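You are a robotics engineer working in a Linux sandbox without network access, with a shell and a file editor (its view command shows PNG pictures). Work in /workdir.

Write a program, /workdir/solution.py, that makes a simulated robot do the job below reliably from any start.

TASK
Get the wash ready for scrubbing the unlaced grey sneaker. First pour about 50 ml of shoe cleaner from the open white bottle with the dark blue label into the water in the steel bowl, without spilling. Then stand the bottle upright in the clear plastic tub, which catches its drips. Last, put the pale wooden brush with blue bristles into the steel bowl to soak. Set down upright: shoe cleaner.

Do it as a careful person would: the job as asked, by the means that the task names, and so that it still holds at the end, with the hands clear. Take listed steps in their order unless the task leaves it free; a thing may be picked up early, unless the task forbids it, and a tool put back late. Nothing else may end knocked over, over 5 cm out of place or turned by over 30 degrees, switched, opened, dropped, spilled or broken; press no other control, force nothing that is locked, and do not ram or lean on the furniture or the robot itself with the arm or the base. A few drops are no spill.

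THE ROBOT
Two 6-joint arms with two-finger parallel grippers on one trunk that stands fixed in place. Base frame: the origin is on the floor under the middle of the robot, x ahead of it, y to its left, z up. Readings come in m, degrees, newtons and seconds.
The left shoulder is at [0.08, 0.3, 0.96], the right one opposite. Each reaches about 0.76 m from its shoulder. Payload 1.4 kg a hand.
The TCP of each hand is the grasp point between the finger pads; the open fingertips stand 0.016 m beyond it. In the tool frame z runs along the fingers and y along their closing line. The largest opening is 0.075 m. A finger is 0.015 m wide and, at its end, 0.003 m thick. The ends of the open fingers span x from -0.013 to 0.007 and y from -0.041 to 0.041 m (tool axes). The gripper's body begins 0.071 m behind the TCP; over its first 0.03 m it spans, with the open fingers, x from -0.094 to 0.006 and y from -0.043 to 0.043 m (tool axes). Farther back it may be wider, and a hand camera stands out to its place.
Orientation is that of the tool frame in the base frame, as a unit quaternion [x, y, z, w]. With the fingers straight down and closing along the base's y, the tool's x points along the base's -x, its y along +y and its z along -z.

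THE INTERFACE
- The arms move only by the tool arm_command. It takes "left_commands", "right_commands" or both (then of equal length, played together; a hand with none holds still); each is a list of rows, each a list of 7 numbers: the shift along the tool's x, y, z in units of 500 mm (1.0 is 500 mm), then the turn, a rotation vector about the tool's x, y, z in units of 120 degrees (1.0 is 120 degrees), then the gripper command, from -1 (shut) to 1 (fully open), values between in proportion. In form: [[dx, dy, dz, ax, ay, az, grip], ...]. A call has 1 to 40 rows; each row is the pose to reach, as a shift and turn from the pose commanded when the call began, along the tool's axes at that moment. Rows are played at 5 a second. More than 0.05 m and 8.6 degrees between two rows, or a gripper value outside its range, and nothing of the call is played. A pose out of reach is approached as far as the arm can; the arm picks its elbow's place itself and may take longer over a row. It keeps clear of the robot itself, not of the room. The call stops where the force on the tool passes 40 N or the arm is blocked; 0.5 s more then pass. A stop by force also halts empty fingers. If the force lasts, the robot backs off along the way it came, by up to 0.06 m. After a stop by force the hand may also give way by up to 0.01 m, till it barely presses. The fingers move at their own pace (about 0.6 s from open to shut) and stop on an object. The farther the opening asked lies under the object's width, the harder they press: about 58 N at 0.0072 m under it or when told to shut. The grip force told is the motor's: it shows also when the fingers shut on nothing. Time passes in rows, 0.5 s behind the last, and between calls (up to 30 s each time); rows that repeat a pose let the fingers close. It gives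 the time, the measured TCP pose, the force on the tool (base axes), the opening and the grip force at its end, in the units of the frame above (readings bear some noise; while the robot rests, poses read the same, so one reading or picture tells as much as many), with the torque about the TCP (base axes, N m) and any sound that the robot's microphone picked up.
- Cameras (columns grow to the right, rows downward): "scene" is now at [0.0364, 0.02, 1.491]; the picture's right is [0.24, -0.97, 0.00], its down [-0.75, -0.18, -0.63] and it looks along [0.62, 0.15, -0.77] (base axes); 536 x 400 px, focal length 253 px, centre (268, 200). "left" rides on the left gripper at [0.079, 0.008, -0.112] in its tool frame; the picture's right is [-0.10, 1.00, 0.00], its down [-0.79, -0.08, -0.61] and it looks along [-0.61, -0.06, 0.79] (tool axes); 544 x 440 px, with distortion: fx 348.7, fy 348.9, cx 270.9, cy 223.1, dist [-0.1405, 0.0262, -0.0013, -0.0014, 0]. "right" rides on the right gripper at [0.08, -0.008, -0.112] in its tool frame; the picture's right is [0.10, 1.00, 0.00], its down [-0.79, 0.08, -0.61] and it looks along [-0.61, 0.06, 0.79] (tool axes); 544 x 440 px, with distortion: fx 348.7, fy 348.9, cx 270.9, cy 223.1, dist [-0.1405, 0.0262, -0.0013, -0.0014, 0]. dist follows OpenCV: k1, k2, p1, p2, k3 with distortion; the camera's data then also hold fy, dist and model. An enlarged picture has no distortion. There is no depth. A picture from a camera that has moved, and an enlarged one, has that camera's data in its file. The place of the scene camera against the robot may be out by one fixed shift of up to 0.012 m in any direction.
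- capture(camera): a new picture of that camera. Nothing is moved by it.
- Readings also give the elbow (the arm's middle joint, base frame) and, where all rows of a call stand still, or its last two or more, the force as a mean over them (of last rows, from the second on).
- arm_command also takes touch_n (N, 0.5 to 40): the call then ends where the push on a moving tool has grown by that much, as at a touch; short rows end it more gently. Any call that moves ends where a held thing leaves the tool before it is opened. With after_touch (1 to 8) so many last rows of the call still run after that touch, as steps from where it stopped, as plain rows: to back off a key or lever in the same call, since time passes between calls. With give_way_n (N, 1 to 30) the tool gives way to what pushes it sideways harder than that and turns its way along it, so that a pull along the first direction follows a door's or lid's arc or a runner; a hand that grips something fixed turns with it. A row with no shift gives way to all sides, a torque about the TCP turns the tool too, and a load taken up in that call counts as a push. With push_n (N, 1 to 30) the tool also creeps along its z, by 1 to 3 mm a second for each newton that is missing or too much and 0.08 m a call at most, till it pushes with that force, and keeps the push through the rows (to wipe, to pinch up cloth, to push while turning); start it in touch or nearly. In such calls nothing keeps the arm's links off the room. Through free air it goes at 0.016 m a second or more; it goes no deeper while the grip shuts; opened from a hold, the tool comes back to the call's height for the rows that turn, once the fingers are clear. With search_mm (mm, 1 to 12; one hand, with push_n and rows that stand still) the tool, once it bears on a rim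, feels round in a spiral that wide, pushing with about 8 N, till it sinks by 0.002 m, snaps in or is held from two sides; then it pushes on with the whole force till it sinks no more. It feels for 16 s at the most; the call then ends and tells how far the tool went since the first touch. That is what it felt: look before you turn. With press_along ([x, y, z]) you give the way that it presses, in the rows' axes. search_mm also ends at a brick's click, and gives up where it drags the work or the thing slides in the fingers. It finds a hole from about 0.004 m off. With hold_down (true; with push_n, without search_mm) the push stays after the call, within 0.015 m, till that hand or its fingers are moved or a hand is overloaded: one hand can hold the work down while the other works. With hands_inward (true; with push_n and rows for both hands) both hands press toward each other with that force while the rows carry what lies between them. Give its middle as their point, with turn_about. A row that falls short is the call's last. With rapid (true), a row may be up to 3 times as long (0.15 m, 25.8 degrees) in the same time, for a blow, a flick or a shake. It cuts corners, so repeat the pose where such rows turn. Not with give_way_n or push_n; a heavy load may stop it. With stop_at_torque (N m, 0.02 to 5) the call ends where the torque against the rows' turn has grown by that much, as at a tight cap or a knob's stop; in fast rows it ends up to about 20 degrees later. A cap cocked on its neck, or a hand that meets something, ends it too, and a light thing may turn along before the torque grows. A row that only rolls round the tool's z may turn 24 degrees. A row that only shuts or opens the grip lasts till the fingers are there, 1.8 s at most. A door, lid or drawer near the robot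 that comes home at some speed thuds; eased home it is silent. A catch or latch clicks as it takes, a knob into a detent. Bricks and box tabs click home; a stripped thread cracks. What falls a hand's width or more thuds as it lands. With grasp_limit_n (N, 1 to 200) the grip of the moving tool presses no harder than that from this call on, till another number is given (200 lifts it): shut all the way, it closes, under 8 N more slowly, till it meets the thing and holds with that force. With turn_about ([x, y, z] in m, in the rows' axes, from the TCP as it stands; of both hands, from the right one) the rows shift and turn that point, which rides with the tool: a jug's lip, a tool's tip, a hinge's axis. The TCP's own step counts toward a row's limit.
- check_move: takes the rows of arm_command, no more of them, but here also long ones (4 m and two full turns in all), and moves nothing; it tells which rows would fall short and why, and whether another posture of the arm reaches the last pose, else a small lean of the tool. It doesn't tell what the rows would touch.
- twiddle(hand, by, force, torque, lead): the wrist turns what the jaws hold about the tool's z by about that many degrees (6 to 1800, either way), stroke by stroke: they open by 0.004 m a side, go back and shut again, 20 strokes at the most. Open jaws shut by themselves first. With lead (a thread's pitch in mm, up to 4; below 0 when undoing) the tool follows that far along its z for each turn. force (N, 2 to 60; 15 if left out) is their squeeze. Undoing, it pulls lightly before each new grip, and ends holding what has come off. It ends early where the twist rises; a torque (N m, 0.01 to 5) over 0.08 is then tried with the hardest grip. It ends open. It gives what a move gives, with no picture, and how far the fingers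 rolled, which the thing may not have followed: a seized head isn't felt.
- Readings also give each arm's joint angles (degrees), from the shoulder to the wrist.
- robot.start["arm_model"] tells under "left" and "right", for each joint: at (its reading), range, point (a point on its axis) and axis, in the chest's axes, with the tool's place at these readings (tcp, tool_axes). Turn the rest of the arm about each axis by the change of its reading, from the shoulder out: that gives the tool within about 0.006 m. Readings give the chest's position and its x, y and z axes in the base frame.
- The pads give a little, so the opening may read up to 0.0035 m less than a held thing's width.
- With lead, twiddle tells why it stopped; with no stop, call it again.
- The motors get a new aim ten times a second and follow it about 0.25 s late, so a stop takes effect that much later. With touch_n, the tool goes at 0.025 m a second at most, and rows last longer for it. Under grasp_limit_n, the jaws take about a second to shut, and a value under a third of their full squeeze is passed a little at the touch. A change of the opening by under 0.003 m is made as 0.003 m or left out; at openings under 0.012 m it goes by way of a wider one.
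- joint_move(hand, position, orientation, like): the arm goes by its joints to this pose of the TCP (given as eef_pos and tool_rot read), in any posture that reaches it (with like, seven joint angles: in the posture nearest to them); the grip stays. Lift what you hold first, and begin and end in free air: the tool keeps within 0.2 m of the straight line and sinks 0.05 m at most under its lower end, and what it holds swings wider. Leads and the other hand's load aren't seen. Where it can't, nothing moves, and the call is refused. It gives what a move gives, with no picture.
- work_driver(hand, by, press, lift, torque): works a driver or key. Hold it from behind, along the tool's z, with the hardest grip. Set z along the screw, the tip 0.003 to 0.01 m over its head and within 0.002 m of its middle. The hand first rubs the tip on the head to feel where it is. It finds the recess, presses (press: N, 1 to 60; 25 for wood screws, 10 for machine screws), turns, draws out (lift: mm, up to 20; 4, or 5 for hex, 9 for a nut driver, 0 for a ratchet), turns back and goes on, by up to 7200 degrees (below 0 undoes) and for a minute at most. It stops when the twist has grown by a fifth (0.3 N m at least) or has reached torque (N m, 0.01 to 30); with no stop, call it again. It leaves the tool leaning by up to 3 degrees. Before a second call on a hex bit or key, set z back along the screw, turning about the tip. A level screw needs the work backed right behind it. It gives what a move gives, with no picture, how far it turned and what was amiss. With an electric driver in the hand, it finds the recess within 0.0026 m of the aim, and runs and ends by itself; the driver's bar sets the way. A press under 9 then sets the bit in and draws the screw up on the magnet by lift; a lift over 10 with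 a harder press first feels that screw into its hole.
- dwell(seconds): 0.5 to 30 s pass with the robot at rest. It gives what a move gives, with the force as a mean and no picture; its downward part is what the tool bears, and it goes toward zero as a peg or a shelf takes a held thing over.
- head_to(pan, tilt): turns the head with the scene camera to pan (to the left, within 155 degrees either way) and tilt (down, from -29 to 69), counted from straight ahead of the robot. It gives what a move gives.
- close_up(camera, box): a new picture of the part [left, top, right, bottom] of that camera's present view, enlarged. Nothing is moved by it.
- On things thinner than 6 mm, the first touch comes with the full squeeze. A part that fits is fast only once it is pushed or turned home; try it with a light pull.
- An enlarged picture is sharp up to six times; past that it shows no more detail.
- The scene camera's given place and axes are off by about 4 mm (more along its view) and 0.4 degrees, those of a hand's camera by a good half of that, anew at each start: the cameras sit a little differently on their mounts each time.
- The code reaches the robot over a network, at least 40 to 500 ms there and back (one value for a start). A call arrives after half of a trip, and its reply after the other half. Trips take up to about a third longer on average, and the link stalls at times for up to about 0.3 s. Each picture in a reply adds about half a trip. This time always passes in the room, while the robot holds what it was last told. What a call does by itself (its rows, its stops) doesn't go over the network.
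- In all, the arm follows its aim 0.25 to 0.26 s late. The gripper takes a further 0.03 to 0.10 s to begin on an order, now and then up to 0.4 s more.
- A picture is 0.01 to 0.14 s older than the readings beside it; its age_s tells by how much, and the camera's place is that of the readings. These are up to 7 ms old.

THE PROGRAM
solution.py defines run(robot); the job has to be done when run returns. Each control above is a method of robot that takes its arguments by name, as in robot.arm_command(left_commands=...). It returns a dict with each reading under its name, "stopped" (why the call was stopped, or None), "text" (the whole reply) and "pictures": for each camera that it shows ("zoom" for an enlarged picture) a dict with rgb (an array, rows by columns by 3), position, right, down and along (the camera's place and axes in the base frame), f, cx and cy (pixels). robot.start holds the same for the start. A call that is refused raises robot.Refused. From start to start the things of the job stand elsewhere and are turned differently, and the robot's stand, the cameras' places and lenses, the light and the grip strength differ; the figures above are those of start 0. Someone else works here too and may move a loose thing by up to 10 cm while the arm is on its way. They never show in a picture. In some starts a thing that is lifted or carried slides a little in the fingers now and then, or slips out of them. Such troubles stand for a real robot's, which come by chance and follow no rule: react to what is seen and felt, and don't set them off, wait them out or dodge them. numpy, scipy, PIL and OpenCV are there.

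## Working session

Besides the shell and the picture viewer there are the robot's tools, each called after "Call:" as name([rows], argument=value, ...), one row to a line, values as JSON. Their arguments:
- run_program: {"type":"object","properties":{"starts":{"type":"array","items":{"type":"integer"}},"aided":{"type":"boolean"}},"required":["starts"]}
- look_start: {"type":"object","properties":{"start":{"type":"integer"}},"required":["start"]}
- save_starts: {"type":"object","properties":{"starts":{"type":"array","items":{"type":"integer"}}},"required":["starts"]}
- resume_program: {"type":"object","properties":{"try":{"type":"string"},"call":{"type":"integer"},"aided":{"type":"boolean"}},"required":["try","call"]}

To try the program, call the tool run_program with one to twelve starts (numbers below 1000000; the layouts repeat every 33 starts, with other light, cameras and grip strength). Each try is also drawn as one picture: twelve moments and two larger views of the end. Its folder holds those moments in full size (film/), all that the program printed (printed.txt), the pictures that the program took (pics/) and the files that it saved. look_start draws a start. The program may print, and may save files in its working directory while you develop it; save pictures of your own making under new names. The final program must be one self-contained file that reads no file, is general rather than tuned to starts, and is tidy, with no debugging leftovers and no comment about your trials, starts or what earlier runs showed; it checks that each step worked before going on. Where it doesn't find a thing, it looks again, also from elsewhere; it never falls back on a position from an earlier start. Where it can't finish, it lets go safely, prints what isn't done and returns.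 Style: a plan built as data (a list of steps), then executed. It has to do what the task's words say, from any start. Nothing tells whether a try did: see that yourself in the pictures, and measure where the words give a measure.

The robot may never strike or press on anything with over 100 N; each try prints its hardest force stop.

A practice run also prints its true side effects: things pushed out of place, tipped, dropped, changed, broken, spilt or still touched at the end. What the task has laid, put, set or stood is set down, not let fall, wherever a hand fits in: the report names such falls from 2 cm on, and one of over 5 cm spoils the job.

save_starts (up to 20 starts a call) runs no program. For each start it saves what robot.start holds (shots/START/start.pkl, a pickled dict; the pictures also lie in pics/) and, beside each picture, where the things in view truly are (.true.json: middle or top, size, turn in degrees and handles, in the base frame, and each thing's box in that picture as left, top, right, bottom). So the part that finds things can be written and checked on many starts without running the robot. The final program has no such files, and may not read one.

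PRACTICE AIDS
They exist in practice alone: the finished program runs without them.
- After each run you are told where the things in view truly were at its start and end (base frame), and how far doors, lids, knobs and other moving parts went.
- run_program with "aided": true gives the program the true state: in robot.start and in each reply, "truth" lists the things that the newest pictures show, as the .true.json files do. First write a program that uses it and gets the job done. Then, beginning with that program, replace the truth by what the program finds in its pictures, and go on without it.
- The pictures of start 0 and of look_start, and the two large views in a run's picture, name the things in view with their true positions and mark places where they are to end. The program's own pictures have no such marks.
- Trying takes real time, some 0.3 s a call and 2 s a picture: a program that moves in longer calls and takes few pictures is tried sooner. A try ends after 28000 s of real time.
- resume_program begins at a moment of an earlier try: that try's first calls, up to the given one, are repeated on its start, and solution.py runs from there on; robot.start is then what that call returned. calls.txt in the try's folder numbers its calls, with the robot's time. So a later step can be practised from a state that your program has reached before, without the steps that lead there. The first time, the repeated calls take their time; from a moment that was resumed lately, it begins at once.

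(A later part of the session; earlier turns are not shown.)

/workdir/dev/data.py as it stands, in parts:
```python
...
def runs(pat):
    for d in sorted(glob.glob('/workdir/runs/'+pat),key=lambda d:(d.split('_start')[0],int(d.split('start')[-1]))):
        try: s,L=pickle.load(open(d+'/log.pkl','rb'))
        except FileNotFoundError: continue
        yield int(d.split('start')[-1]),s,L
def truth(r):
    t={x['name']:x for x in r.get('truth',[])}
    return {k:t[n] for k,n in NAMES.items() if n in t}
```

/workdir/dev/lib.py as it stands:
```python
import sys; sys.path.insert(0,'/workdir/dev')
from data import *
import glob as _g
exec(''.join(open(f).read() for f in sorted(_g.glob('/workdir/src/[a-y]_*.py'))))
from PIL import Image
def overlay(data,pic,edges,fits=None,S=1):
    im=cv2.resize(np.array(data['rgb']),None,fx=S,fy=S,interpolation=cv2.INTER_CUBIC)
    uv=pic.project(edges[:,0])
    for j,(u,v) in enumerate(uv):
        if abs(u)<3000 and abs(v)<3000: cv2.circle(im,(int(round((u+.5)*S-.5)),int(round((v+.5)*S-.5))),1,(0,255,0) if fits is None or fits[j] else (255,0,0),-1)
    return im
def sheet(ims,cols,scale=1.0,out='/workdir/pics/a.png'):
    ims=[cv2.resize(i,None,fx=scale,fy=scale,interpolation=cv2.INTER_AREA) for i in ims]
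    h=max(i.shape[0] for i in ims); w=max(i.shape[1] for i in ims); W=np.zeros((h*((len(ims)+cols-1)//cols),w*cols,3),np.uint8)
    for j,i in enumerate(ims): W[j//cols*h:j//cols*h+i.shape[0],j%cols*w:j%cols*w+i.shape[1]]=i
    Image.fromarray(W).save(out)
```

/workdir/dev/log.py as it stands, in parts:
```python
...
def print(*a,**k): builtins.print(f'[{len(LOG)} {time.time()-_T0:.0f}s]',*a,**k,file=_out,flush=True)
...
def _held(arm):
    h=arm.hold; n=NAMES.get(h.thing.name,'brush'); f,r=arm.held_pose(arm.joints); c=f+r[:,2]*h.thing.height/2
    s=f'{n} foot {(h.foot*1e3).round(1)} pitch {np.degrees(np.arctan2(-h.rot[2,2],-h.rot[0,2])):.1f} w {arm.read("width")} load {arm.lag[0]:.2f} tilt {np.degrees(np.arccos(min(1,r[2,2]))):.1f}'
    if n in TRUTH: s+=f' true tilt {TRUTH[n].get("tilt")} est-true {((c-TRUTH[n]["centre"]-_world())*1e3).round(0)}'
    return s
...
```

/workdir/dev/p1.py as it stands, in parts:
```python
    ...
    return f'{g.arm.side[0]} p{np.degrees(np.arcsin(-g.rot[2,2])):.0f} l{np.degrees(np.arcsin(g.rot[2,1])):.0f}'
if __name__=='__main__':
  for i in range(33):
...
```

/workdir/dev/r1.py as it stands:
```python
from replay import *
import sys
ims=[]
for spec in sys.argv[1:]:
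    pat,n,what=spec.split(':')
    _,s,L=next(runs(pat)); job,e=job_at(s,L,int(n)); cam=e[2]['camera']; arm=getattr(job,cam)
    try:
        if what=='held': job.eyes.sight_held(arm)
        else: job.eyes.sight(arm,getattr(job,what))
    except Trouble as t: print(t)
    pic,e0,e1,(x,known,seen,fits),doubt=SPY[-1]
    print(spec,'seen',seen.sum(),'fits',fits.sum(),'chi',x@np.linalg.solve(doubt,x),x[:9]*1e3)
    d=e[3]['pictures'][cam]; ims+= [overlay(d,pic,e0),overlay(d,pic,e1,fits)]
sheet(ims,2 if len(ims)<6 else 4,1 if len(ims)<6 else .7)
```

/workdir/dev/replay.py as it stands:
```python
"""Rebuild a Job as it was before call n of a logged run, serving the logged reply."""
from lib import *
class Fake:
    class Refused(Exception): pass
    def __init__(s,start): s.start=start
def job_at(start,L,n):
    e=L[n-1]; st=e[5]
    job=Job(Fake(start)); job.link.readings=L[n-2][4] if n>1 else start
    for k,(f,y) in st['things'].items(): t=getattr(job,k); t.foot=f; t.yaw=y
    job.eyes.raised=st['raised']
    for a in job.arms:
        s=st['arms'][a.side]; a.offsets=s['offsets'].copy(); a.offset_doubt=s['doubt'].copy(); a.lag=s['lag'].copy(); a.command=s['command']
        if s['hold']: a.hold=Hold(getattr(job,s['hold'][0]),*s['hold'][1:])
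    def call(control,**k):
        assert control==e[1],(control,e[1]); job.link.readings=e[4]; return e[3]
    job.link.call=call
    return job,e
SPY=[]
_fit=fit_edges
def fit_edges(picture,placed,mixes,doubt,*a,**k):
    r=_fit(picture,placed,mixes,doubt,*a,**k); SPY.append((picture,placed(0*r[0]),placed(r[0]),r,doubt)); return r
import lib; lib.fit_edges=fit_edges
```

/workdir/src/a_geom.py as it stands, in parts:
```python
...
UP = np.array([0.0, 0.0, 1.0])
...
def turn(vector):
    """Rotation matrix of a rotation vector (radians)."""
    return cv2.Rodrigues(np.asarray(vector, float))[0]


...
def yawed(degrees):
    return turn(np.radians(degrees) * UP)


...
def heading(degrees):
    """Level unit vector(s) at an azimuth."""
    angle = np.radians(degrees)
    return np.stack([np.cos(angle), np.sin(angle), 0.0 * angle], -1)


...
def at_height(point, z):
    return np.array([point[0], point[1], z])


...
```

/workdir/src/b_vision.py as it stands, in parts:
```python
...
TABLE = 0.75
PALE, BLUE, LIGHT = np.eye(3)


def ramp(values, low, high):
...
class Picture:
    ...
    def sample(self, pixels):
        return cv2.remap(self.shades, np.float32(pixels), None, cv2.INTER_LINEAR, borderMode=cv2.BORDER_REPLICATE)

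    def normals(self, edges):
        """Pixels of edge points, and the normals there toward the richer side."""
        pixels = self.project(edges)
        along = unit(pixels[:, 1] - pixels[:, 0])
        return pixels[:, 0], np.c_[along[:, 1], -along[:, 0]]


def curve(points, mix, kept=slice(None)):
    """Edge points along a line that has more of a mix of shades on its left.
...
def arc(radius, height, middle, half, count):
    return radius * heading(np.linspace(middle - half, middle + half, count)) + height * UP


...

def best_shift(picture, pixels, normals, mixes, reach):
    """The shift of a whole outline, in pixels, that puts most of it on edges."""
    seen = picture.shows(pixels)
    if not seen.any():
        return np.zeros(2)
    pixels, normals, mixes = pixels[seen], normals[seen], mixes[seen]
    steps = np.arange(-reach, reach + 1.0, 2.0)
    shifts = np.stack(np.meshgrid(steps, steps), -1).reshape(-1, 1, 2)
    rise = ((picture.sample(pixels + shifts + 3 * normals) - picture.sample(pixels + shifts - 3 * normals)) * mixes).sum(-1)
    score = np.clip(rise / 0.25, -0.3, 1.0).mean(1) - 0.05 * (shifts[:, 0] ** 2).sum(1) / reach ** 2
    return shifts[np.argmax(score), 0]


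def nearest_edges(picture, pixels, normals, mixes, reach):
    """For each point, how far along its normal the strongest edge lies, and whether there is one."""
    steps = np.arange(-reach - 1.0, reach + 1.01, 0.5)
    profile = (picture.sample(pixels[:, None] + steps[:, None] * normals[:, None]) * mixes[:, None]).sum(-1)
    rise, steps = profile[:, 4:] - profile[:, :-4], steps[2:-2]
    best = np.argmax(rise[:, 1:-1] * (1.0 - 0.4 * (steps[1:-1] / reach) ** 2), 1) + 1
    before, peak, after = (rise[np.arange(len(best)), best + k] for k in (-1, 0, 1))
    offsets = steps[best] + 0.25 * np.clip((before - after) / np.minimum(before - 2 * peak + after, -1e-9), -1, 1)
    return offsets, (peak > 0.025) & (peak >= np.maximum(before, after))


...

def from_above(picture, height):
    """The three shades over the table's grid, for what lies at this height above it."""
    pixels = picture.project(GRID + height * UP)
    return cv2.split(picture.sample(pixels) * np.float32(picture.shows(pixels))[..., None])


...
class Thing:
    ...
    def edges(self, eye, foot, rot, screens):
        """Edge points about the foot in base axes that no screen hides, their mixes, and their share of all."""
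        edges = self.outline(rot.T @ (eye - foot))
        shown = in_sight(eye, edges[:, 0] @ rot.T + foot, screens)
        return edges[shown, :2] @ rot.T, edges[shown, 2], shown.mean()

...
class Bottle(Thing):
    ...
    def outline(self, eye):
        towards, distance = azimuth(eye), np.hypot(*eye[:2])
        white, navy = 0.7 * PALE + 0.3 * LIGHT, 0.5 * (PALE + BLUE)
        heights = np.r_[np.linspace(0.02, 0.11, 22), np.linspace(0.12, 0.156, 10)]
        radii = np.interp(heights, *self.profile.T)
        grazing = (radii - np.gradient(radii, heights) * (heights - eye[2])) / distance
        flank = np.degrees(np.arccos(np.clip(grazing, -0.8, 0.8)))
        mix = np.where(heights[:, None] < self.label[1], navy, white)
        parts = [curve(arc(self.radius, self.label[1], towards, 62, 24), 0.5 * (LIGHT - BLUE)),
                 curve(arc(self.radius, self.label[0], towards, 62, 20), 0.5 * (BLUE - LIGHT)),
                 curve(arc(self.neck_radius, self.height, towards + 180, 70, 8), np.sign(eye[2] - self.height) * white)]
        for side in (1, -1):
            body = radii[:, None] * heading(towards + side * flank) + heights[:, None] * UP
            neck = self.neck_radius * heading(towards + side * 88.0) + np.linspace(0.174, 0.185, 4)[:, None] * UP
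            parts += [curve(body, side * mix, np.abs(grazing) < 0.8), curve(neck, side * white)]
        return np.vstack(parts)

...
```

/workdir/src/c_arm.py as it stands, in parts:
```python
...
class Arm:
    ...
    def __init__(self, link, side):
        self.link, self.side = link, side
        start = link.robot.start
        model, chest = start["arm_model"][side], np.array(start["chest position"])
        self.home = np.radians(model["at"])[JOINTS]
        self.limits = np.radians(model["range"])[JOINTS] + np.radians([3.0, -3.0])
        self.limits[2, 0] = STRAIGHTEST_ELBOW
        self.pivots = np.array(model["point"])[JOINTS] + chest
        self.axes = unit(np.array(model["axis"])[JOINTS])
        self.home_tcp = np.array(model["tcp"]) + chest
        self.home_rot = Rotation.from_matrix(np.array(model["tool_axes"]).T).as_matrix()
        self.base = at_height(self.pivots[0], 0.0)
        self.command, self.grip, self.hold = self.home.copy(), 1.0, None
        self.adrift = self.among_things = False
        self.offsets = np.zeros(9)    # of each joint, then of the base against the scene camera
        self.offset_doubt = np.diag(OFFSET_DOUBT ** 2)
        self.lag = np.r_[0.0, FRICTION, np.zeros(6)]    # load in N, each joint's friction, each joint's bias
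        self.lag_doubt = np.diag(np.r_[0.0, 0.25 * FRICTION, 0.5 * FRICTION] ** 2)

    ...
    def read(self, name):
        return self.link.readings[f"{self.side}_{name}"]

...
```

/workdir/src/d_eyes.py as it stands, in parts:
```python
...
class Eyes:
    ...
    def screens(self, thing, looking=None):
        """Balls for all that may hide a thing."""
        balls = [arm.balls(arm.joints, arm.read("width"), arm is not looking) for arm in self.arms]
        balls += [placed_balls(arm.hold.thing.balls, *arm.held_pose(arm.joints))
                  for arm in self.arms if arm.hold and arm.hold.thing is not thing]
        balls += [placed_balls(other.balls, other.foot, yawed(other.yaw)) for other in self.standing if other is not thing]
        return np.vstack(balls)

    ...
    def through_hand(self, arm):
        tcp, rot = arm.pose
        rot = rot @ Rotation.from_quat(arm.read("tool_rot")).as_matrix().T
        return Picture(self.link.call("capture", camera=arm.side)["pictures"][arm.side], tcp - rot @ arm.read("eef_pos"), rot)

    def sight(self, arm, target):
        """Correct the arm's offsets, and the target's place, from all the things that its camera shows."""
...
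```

View /workdir/pics/a.png

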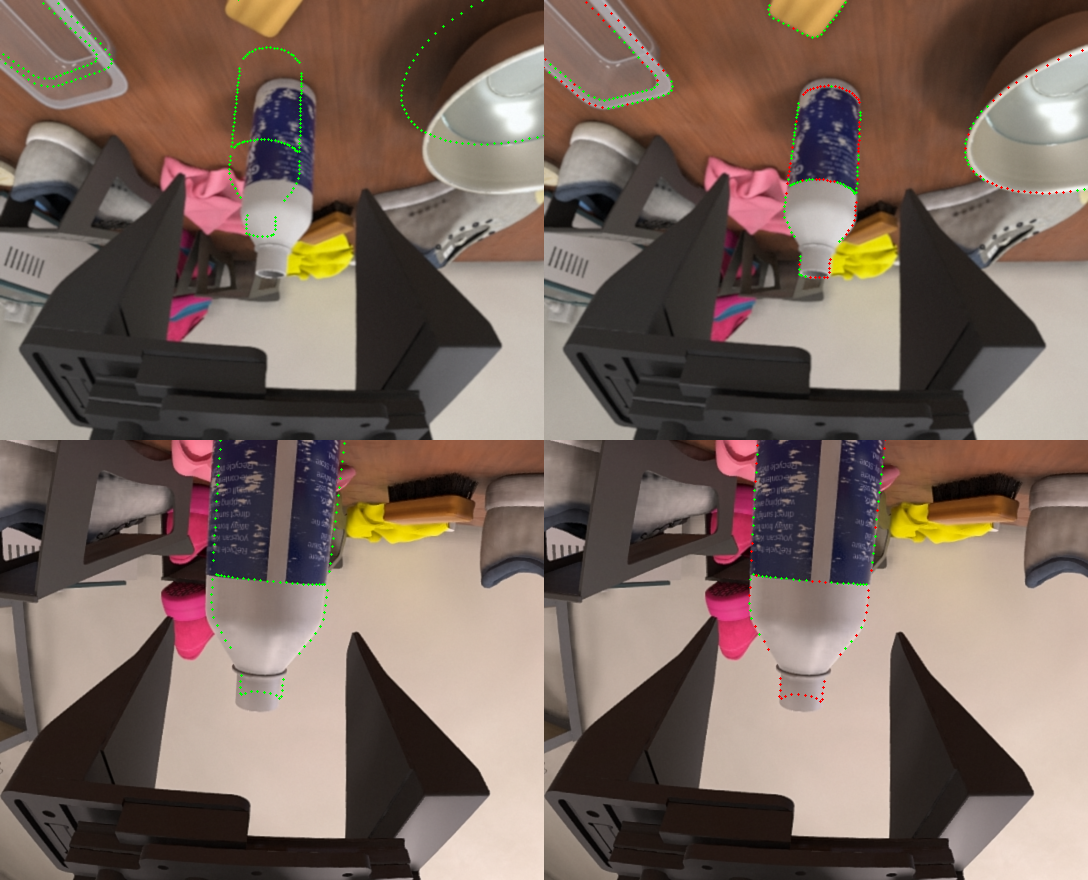

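```bash
cd /workdir/dev && python3 r1.py 012_start2:29:held 012_start3:47:held
```

```text
012_start2:29:held seen 77 fits 36 chi 0.6636272570950268 [-2.223 -1.34   0.429 -2.737 -8.949  6.44 ]
012_start3:47:held seen 77 fits 36 chi 0.16239987572435458 [ 1.604  0.434 -0.831 -0.429 20.638  1.342]
```

View /workdir/pics/a.png

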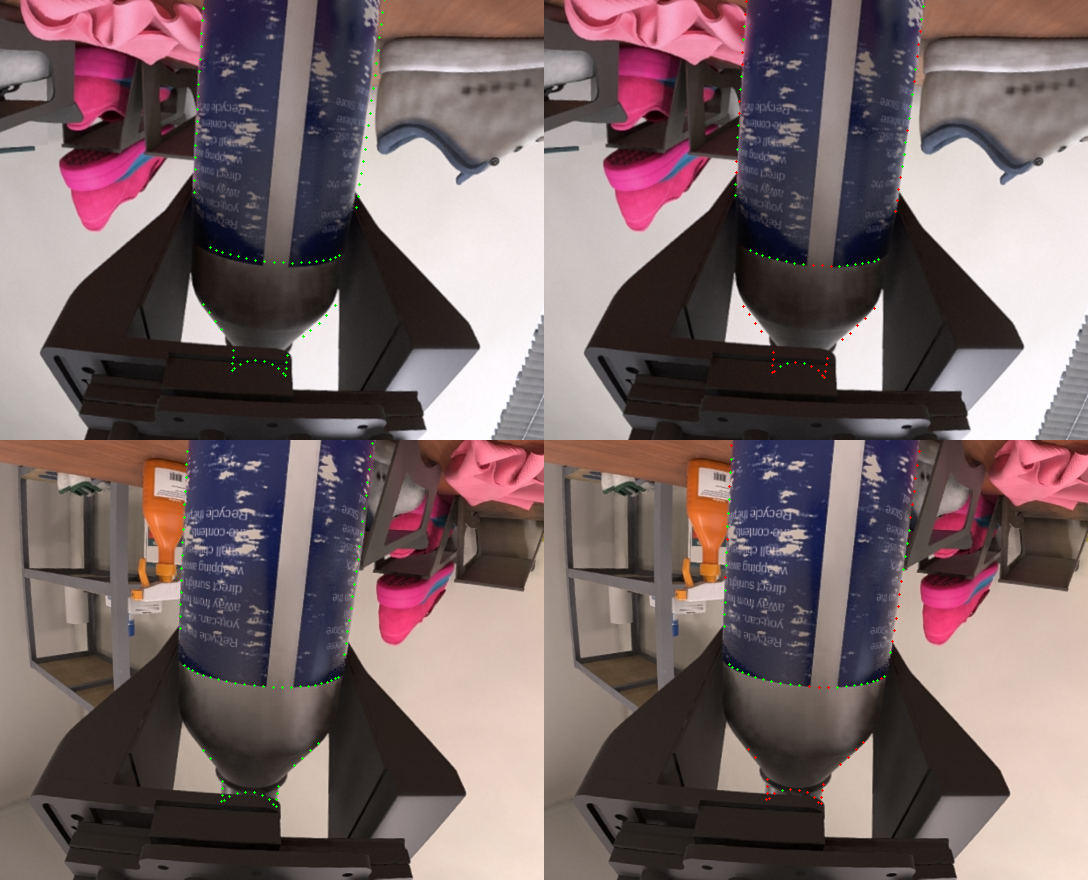

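```bash
cd /workdir && python3 - <<'EOF'
import re
p='src/b_vision.py'; s=open(p).read()
old=s[s.index("        white, navy = 0.7 * PALE"):s.index("        return np.vstack(parts)")]
new='''        from_below = eye[2] < self.height    # then the shoulder stands dark against the room, not pale against the table
        white, navy = -0.4 * LIGHT if from_below else 0.7 * PALE + 0.3 * LIGHT, 0.5 * (PALE + BLUE)
        heights = np.r_[np.linspace(0.02, 0.11, 22), np.linspace(0.12, 0.156, 10)]
        radii = np.interp(heights, *self.profile.T)
        grazing = (radii - np.gradient(radii, heights) * (heights - eye[2])) / distance
        flank = np.degrees(np.arccos(np.clip(grazing, -0.8, 0.8)))
        mix = np.where(heights[:, None] < self.label[1], navy, white)
        parts = [curve(arc(self.radius, self.label[1], towards, 62, 24), 0.5 * (LIGHT - BLUE)),
                 curve(arc(self.radius, self.label[0], towards, 62, 20), 0.5 * (BLUE - LIGHT))]
        for side in (1, -1):
            body = radii[:, None] * heading(towards + side * flank) + heights[:, None] * UP
            parts.append(curve(body, side * mix, np.abs(grazing) < 0.8))
        if not from_below:
            neck = np.linspace(0.174, 0.185, 4)[:, None] * UP
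            parts += [curve(neck + self.neck_radius * heading(towards + side * 88.0), side * white) for side in (1, -1)]
            parts.append(curve(arc(self.neck_radius, self.height, towards + 180, 70, 8), white))
'''
s=s.replace(old,new); open(p,'w').write(s)
EOF
cd dev && python3 r1.py 012_start20:24:bottle 012_start3:24:bottle 012_start2:24:bottle 012_start2:29:held 012_start3:47:held 012_start20:142:bottle
```

```text
the shoe cleaner bottle is not where it was
012_start20:24:bottle seen 80 fits 28 chi 0.2730068446701034 [-2.477  0.545 -0.749  4.347 -1.637 -3.613  0.685  1.173  0.036]
the shoe cleaner bottle is not where it was
012_start3:24:bottle seen 73 fits 29 chi 0.5195451602934105 [ 4.416 -0.56  -0.999  3.118  3.755  5.087  1.277  0.     0.015]
012_start2:24:bottle seen 109 fits 51 chi 1.5997181597210577 [ 0.347 -1.581  5.243 -7.946  2.945  0.73  -2.899 -0.43   1.079]
012_start2:29:held seen 61 fits 35 chi 0.5811590763842975 [-2.849 -0.99   1.988 -0.468 22.075  0.844]
012_start3:47:held seen 61 fits 37 chi 0.1732603029891183 [ 1.645  0.19  -1.159 -1.618 13.001  4.233]
012_start20:142:bottle seen 76 fits 35 chi 0.5375579176176443 [-2.419  0.664 -1.554  6.705 -1.753 -3.04   1.392  1.259 -0.077]
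```

View /workdir/pics/a.png

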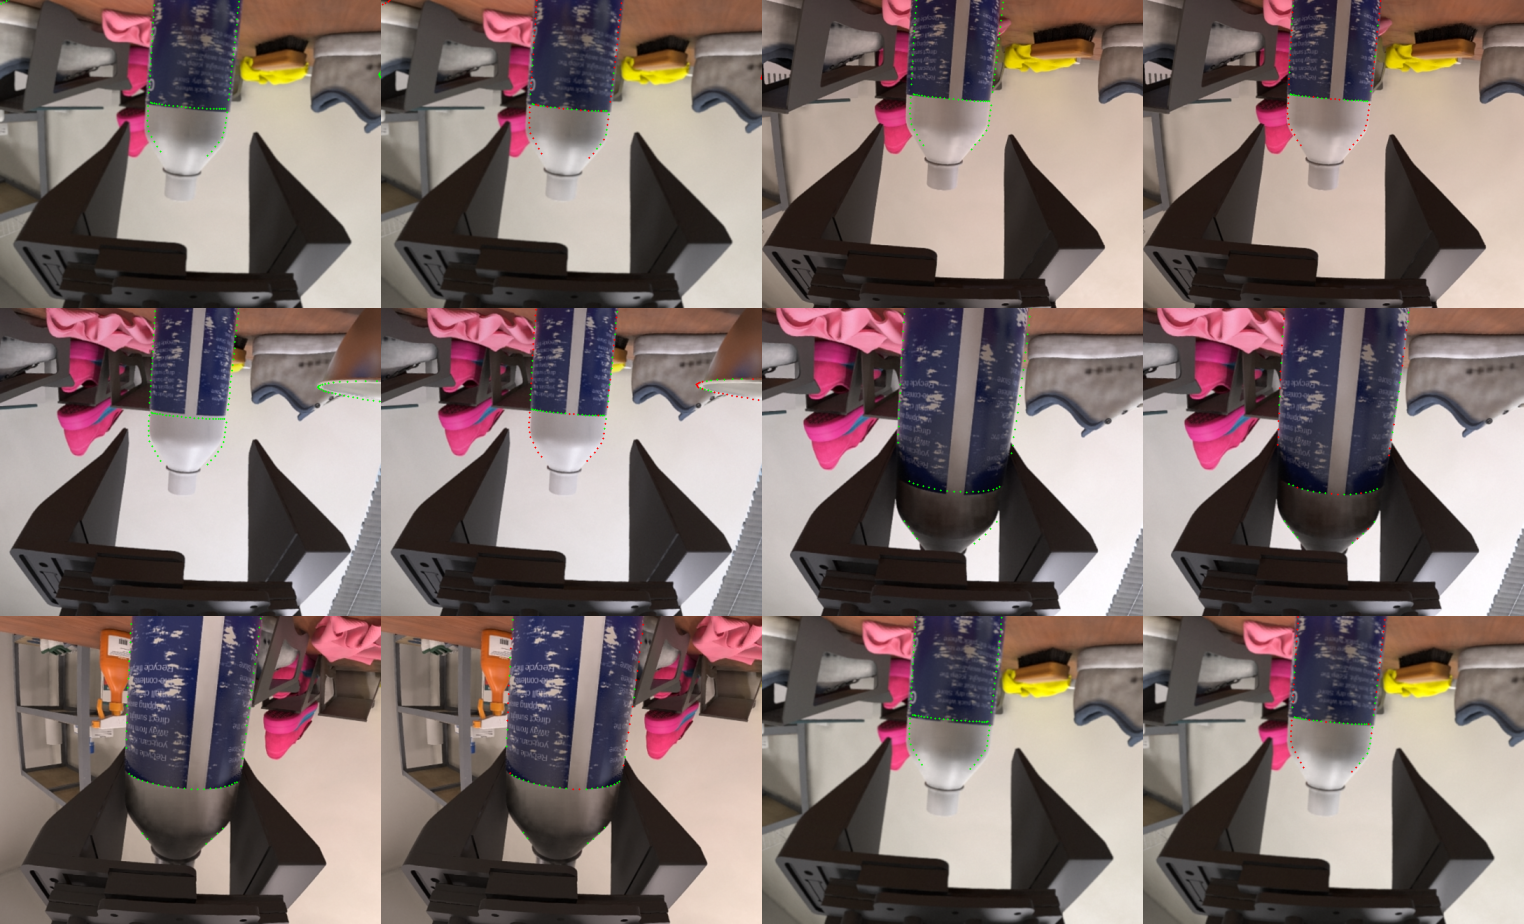

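```bash
cd /workdir/dev && python3 - <<'EOF'
from replay import *
for pat,n in (('012_start20',24),('012_start2',24),('012_start3',24)):
    _,s,L=next(runs(pat)); job,e=job_at(s,L,n)
    try: job.eyes.sight(job.right,job.bottle)
    except Trouble: pass
    pic,e0,e1,(x,known,seen,fits),doubt=SPY[-1]
    px,nn=pic.normals(e1)
    print(pat)
    for i in (44+14,44+20,44+25,76+14,76+20,76+25):
        if i>=len(px): continue
        prof=pic.sample((px[i]+np.arange(-8,9,2)[:,None]*nn[i])[None])[0]
        print(i,px[i].round(),nn[i].round(1),fits[i]); print(prof.T.round(2))
EOF
```

```text
012_start20
58 [217.  77.] [1.  0.1] False
[[-0.92 -0.58 -0.06  0.22  0.29  0.28  0.26  0.24  0.26]
 [ 0.96  0.73  0.46  0.42  0.55  0.65  0.71  0.75  0.76]
 [-0.74 -0.43  0.   -0.11 -0.49 -0.68 -0.77 -0.84 -0.86]]
64 [214. 126.] [1.  0.1] False
[[-1.   -0.03  0.29  0.31  0.31  0.31  0.32  0.34  0.37]
 [ 0.74  0.43  0.33  0.31  0.32  0.32  0.33  0.46  0.59]
 [-2.13 -1.02 -0.13  0.16  0.19  0.21  0.19 -0.32 -0.61]]
69 [211. 175.] [ 1. -0.] False
[[-0.82 -0.51 -0.01  0.24  0.28  0.28  0.28  0.28  0.28]
 [ 0.94  0.69  0.35  0.21  0.19  0.2   0.2   0.19  0.2 ]
 [-0.32 -0.06  0.33  0.43  0.42  0.39  0.39  0.39  0.39]]
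90 [334.  88.] [1.  0.1] False
[[ 0.34  0.32  0.32  0.32  0.25  0.21  0.19  0.19  0.18]
 [ 0.41  0.32  0.31  0.41  0.47  0.33  0.17  0.03 -0.23]
 [-0.08  0.18  0.21 -0.09 -0.31 -0.15 -0.06 -0.05 -0.04]]
96 [328. 137.] [1.  0.1] False
[[ 0.4   0.39  0.39  0.37  0.34  0.32  0.3   0.3   0.3 ]
 [ 0.5   0.47  0.49  0.48  0.4   0.3   0.2   0.14  0.13]
 [-0.23 -0.11 -0.17 -0.14  0.02  0.19  0.1   0.1   0.08]]
101 [322. 185.] [1.  0.2] True
[[0.33 0.33 0.33 0.33 0.32 0.31 0.3  0.3  0.3 ]
 [0.24 0.24 0.23 0.23 0.22 0.21 0.2  0.19 0.18]
 [0.44 0.5  0.57 0.63 0.69 0.74 0.75 0.75 0.75]]
012_start2
58 [216.  75.] [1.  0.1] True
[[0.11 0.08 0.07 0.07 0.09 0.13 0.15 0.22 0.27]
 [0.1  0.1  0.09 0.12 0.25 0.35 0.48 0.55 0.57]
 [0.09 0.15 0.17 0.13 0.39 0.78 0.54 0.38 0.32]]
64 [213. 123.] [1.  0.1] True
[[-0.03 -0.02 -0.    0.    0.09  0.2   0.24  0.26  0.28]
 [ 0.06  0.04  0.04  0.07  0.19  0.31  0.43  0.49  0.49]
 [ 0.07  0.1   0.13  0.13  0.36  0.82  0.68  0.57  0.61]]
69 [211. 170.] [ 1. -0.] False
[[0.25 0.25 0.25 0.25 0.24 0.21 0.19 0.21 0.22]
 [0.14 0.14 0.15 0.15 0.15 0.15 0.15 0.15 0.14]
 [1.75 1.75 1.74 1.74 1.74 1.6  1.44 1.43 1.4 ]]
90 [329.  86.] [1.  0.1] True
[[ 0.31  0.31  0.31  0.28  0.27  0.27  0.27  0.28  0.28]
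 [ 0.5   0.51  0.5   0.38 -0.14 -0.7  -0.97 -0.94 -0.9 ]
 [ 0.69  0.71  0.73  0.83  1.35  1.81  1.88  1.89  1.89]]
96 [324. 133.] [1.  0.1] True
[[0.34 0.34 0.33 0.31 0.27 0.26 0.26 0.26 0.26]
 [0.55 0.53 0.49 0.4  0.23 0.12 0.09 0.09 0.09]
 [0.72 0.78 0.88 1.   1.39 1.74 1.78 1.78 1.78]]
101 [318. 179.] [1.  0.2] False
[[0.27 0.27 0.26 0.27 0.26 0.26 0.26 0.26 0.26]
 [0.17 0.18 0.18 0.17 0.15 0.13 0.12 0.12 0.12]
 [1.64 1.66 1.68 1.71 1.77 1.79 1.79 1.79 1.79]]
012_start3
58 [211.  60.] [1.  0.1] False
[[-1.03 -1.04 -0.95 -0.4   0.08  0.24  0.25  0.23  0.22]
 [ 0.91  0.91  0.85  0.53  0.39  0.42  0.46  0.44  0.45]
 [ 0.29  0.28  0.33  0.71  0.77  0.66  0.58  0.66  0.64]]
64 [208. 112.] [1. 0.] False
[[-0.97 -1.13 -0.72  0.05  0.24  0.28  0.29  0.28  0.27]
 [ 0.61  0.41  0.39  0.39  0.47  0.58  0.61  0.57  0.51]
 [-0.34 -1.25 -1.05  0.13  0.44  0.3   0.26  0.33  0.44]]
69 [206. 162.] [ 1. -0.] False
[[-0.92 -0.92 -0.9  -0.59 -0.    0.2   0.21  0.2   0.2 ]
 [ 0.85  0.85  0.84  0.59  0.21  0.11  0.1   0.1   0.1 ]
 [ 0.71  0.72  0.73  0.98  1.51  1.59  1.57  1.54  1.51]]
90 [332.  71.] [1.  0.1] False
[[ 0.29  0.27  0.26  0.21  0.17  0.16  0.17  0.17  0.18]
 [ 0.43  0.35  0.38  0.43  0.21 -0.08 -0.31 -0.38 -0.38]
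 [ 1.02  1.22  1.09  0.79  0.98  1.18  1.15  1.15  1.16]]
96 [326. 122.] [1.  0.1] False
[[0.33 0.31 0.3  0.27 0.24 0.22 0.15 0.19 0.21]
 [0.51 0.53 0.51 0.42 0.33 0.2  0.04 0.01 0.05]
 [0.81 0.78 0.8  0.97 1.1  1.19 0.65 0.96 1.31]]
101 [320. 171.] [1.  0.2] False
[[0.24 0.24 0.24 0.24 0.23 0.22 0.21 0.21 0.2 ]
 [0.16 0.16 0.15 0.15 0.14 0.12 0.09 0.09 0.09]
 [1.73 1.74 1.75 1.77 1.8  1.82 1.78 1.77 1.77]]
```

```bash
cd /workdir && python3 - <<'EOF'
p='src/b_vision.py'; s=open(p).read()
s=s.replace('''PALE, BLUE, LIGHT = np.eye(3)
''','''PALE, BLUE, LIGHT = np.eye(3)
ANY_SHADE = np.zeros(3)
''')
s=s.replace('''def best_shift(''','''def contrast(differences, mixes):
    """How much shades rise in the way of their mixes; for ANY_SHADE, how much they change at all."""
    change = np.linalg.norm(differences * [0.5, 0.5, 0.3], axis=-1)
    return np.where(mixes.any(-1), (differences * mixes).sum(-1), change)


def best_shift(''')
s=s.replace("rise = ((picture.sample(pixels + shifts + 3 * normals) - picture.sample(pixels + shifts - 3 * normals)) * mixes).sum(-1)",
"rise = contrast(picture.sample(pixels + shifts + 3 * normals) - picture.sample(pixels + shifts - 3 * normals), mixes)")
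s=s.replace('''    profile = (picture.sample(pixels[:, None] + steps[:, None] * normals[:, None]) * mixes[:, None]).sum(-1)
    rise, steps = profile[:, 4:] - profile[:, :-4], steps[2:-2]
''','''    profile = picture.sample(pixels[:, None] + steps[:, None] * normals[:, None])
    rise, steps = contrast(profile[:, 4:] - profile[:, :-4], mixes[:, None]), steps[2:-2]
''')
old=s[s.index("        from_below = eye"):s.index("        return np.vstack(parts)")]
new='''        from_above = eye[2] > self.height    # only then is it the table that the flanks stand against
        white, navy = from_above * (0.7 * PALE + 0.3 * LIGHT), from_above * 0.5 * (PALE + BLUE)
        heights = np.r_[np.linspace(0.02, 0.11, 22), np.linspace(0.12, 0.156, 10)]
        radii = np.interp(heights, *self.profile.T)
        grazing = (radii - np.gradient(radii, heights) * (heights - eye[2])) / distance
        flank = np.degrees(np.arccos(np.clip(grazing, -0.8, 0.8)))
        mix = np.where(heights[:, None] < self.label[1], navy, white)
        parts = [curve(arc(self.radius, self.label[1], towards, 62, 24), 0.5 * (LIGHT - BLUE)),
                 curve(arc(self.radius, self.label[0], towards, 62, 20), 0.5 * (BLUE - LIGHT)),
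                 curve(arc(self.neck_radius, self.height, towards + 180 * from_above, 70, 8), white)]
        for side in (1, -1):
            body = radii[:, None] * heading(towards + side * flank) + heights[:, None] * UP
            neck = self.neck_radius * heading(towards + side * 88.0) + np.linspace(0.174, 0.185, 4)[:, None] * UP
            parts += [curve(body, side * mix, np.abs(grazing) < 0.8), curve(neck, side * white)]
'''.replace('from_above','high')
s=s.replace(old,new); open(p,'w').write(s)
EOF
cd dev && python3 r1.py 012_start20:24:bottle 012_start3:24:bottle 012_start2:24:bottle 012_start2:29:held 012_start3:47:held 012_start20:142:bottle; python3 - <<'EOF'
from PIL import Image
import numpy as np
EOF
python3 r1.py 012_start20:24:bottle 012_start3:24:bottle >/dev/null
```

```text
the shoe cleaner bottle is not where it was
012_start20:24:bottle seen 93 fits 29 chi 0.488382032205459 [-0.629  0.704 -1.748  5.908 -0.481 -3.116  1.014  1.448  0.103]
012_start3:24:bottle seen 89 fits 55 chi 2.0525704170101733 [ 5.082 -2.151 -3.865 12.676  4.757  6.349  4.241  1.384  0.056]
012_start2:24:bottle seen 125 fits 54 chi 1.6298824706685893 [ 0.632 -1.487  5.273 -8.179  3.631  2.583 -2.935 -0.669  1.038]
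012_start2:29:held seen 70 fits 46 chi 0.5757549283705081 [-2.702 -1.013  1.891 -0.682 23.721  1.386]
012_start3:47:held seen 73 fits 50 chi 0.13066794357707 [ 1.345  0.127 -0.97  -1.666  9.431  4.237]
the shoe cleaner bottle is not where it was
012_start20:142:bottle seen 92 fits 25 chi 0.6054607260327329 [-1.385  0.988 -2.368  7.377 -1.01  -3.497  1.387  1.644 -0.073]
```

View /workdir/pics/a.png

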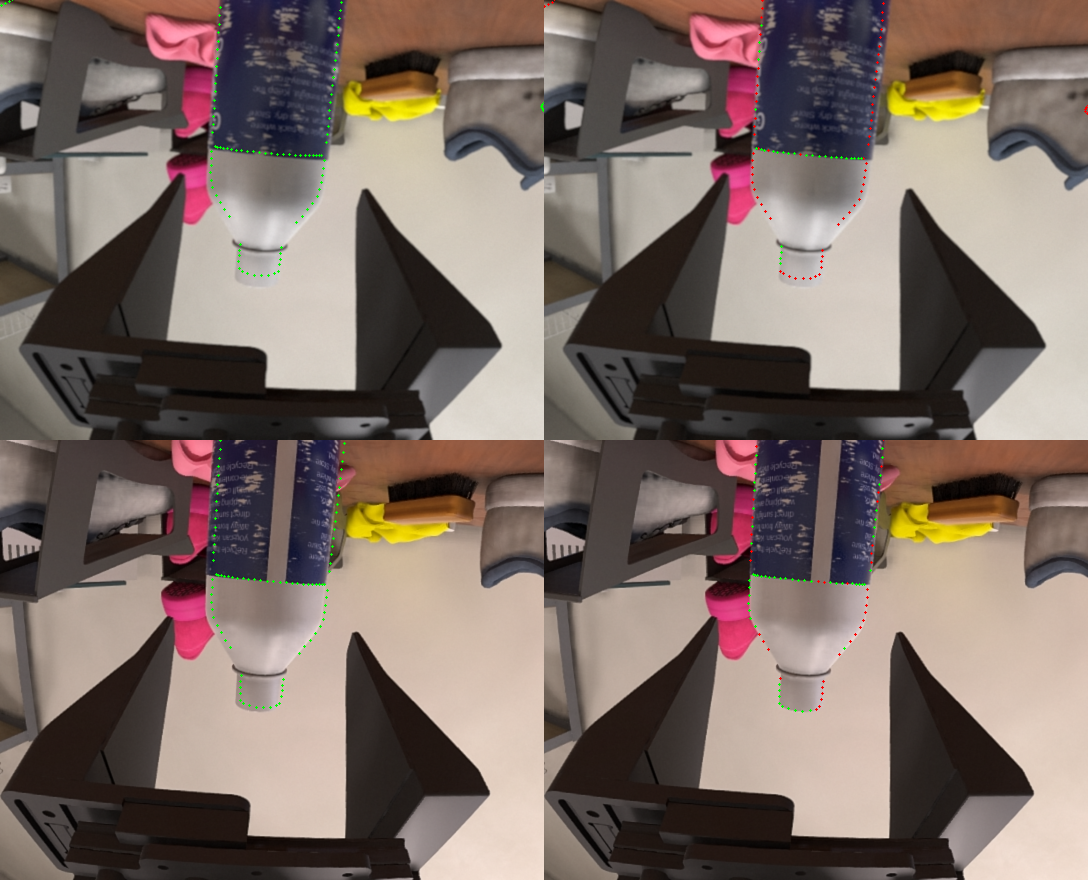

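```bash
cd /workdir/dev && cat > r2.py <<'EOF'
from replay import *
import sys
def free_fit(job,e,arm,truthy=True):
    T=truth(e[3]); pic=job.eyes.through_hand(arm)
    things=job.eyes.standing
    if truthy:
        for k in ('bottle','bowl','tub','brush'):
            if k in T: t=getattr(job,k); t.foot=at_height(T[k]['centre'],TABLE); t.yaw=T[k].get('yaw',0) if k in('tub','brush') else 0
    parts=[t.edges(pic.eye,t.foot,yawed(t.yaw),job.eyes.screens(t,arm)) for t in things]
    pts=np.vstack([p[0]+t.foot for p,t in zip(parts,things)]); mixes=np.vstack([p[1] for p in parts])
    placed=lambda x:(pts-pic.eye-x[:3])@turn(x[3:])+pic.eye
    x,known,seen,fits=fit_edges(pic,placed,mixes,np.diag([.02]*3+[.04]*3)**2,60,(16,12,8,8,5,5,3,3))
    return pic,placed(x),x,seen,fits
if __name__=='__main__':
  ims=[]
  for spec in sys.argv[1:]:
    pat,n=spec.split(':'); _,s,L=next(runs(pat)); job,e=job_at(s,L,int(n)); cam=e[2]['camera']; arm=getattr(job,cam)
    pic,E,x,seen,fits=free_fit(job,e,arm)
    print(spec,seen.sum(),fits.sum(),'eye',(pic.eye+x[:3]).round(4),'given',e[3]['pictures'][cam]['position'],'d',x[:3]*1e3,np.degrees(x[3:]), 'bowl est-true',(e[5]['things']['bowl'][0]-job.bowl.foot)*1e3,'raised',job.eyes.raised)
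    print('   est-true',{k:((e[5]['things'][k][0]-getattr(job,k).foot)*1e3).round(1) for k in ('bottle','tub','brush')})
    ims.append(overlay(e[3]['pictures'][cam],pic,E,fits))
  sheet(ims,2)
EOF
python3 r2.py 012_start20:13 012_start20:24 012_start20:16 012_start3:13
```

```text
012_start20:13 267 173 eye [ 0.436 -0.153  1.01 ] given [ 0.429 -0.143  1.016] d [ 7.009 -9.823 -5.897] [-5.222  4.132  2.765] bowl est-true [13.33  -3.235  0.   ] raised 0.0004480757679126146
   est-true {'bottle': array([10.8, -4.3,  0. ]), 'tub': array([10.5, -4. ,  0. ]), 'brush': array([12.7, -4.4,  0. ])}
012_start20:24 92 48 eye [ 0.496 -0.065  0.855] given [ 0.49  -0.053  0.876] d [-1.242  7.893  0.687] [-0.698  0.275  0.319] bowl est-true [13.33  -3.235  0.   ] raised 0.0004480757679126146
   est-true {'bottle': array([11.9, -5.5,  0.3]), 'tub': array([10.5, -4. ,  0. ]), 'brush': array([12.7, -4.4,  0. ])}
012_start20:16 352 257 eye [0.435 0.122 1.01 ] given [0.434 0.12  1.013] d [ 1.73   1.559 -2.39 ] [ 2.161  1.355 -0.398] bowl est-true [13.33  -3.235  0.   ] raised 0.0004480757679126146
   est-true {'bottle': array([11.8, -5.4,  0.2]), 'tub': array([10.5, -4. ,  0. ]), 'brush': array([12.7, -4.4,  0. ])}
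012_start3:13 170 138 eye [ 0.441 -0.139  1.01 ] given [ 0.44  -0.14   1.015] d [ 0.127 -0.212 -5.075] [-2.297  2.142 -0.559] bowl est-true [4.987 6.024 0.   ] raised 0.0027665893919750495
   est-true {'bottle': array([1.3, 6.2, 0. ]), 'tub': array([4. , 5.4, 0. ]), 'brush': array([4.6, 5.2, 0. ])}
```

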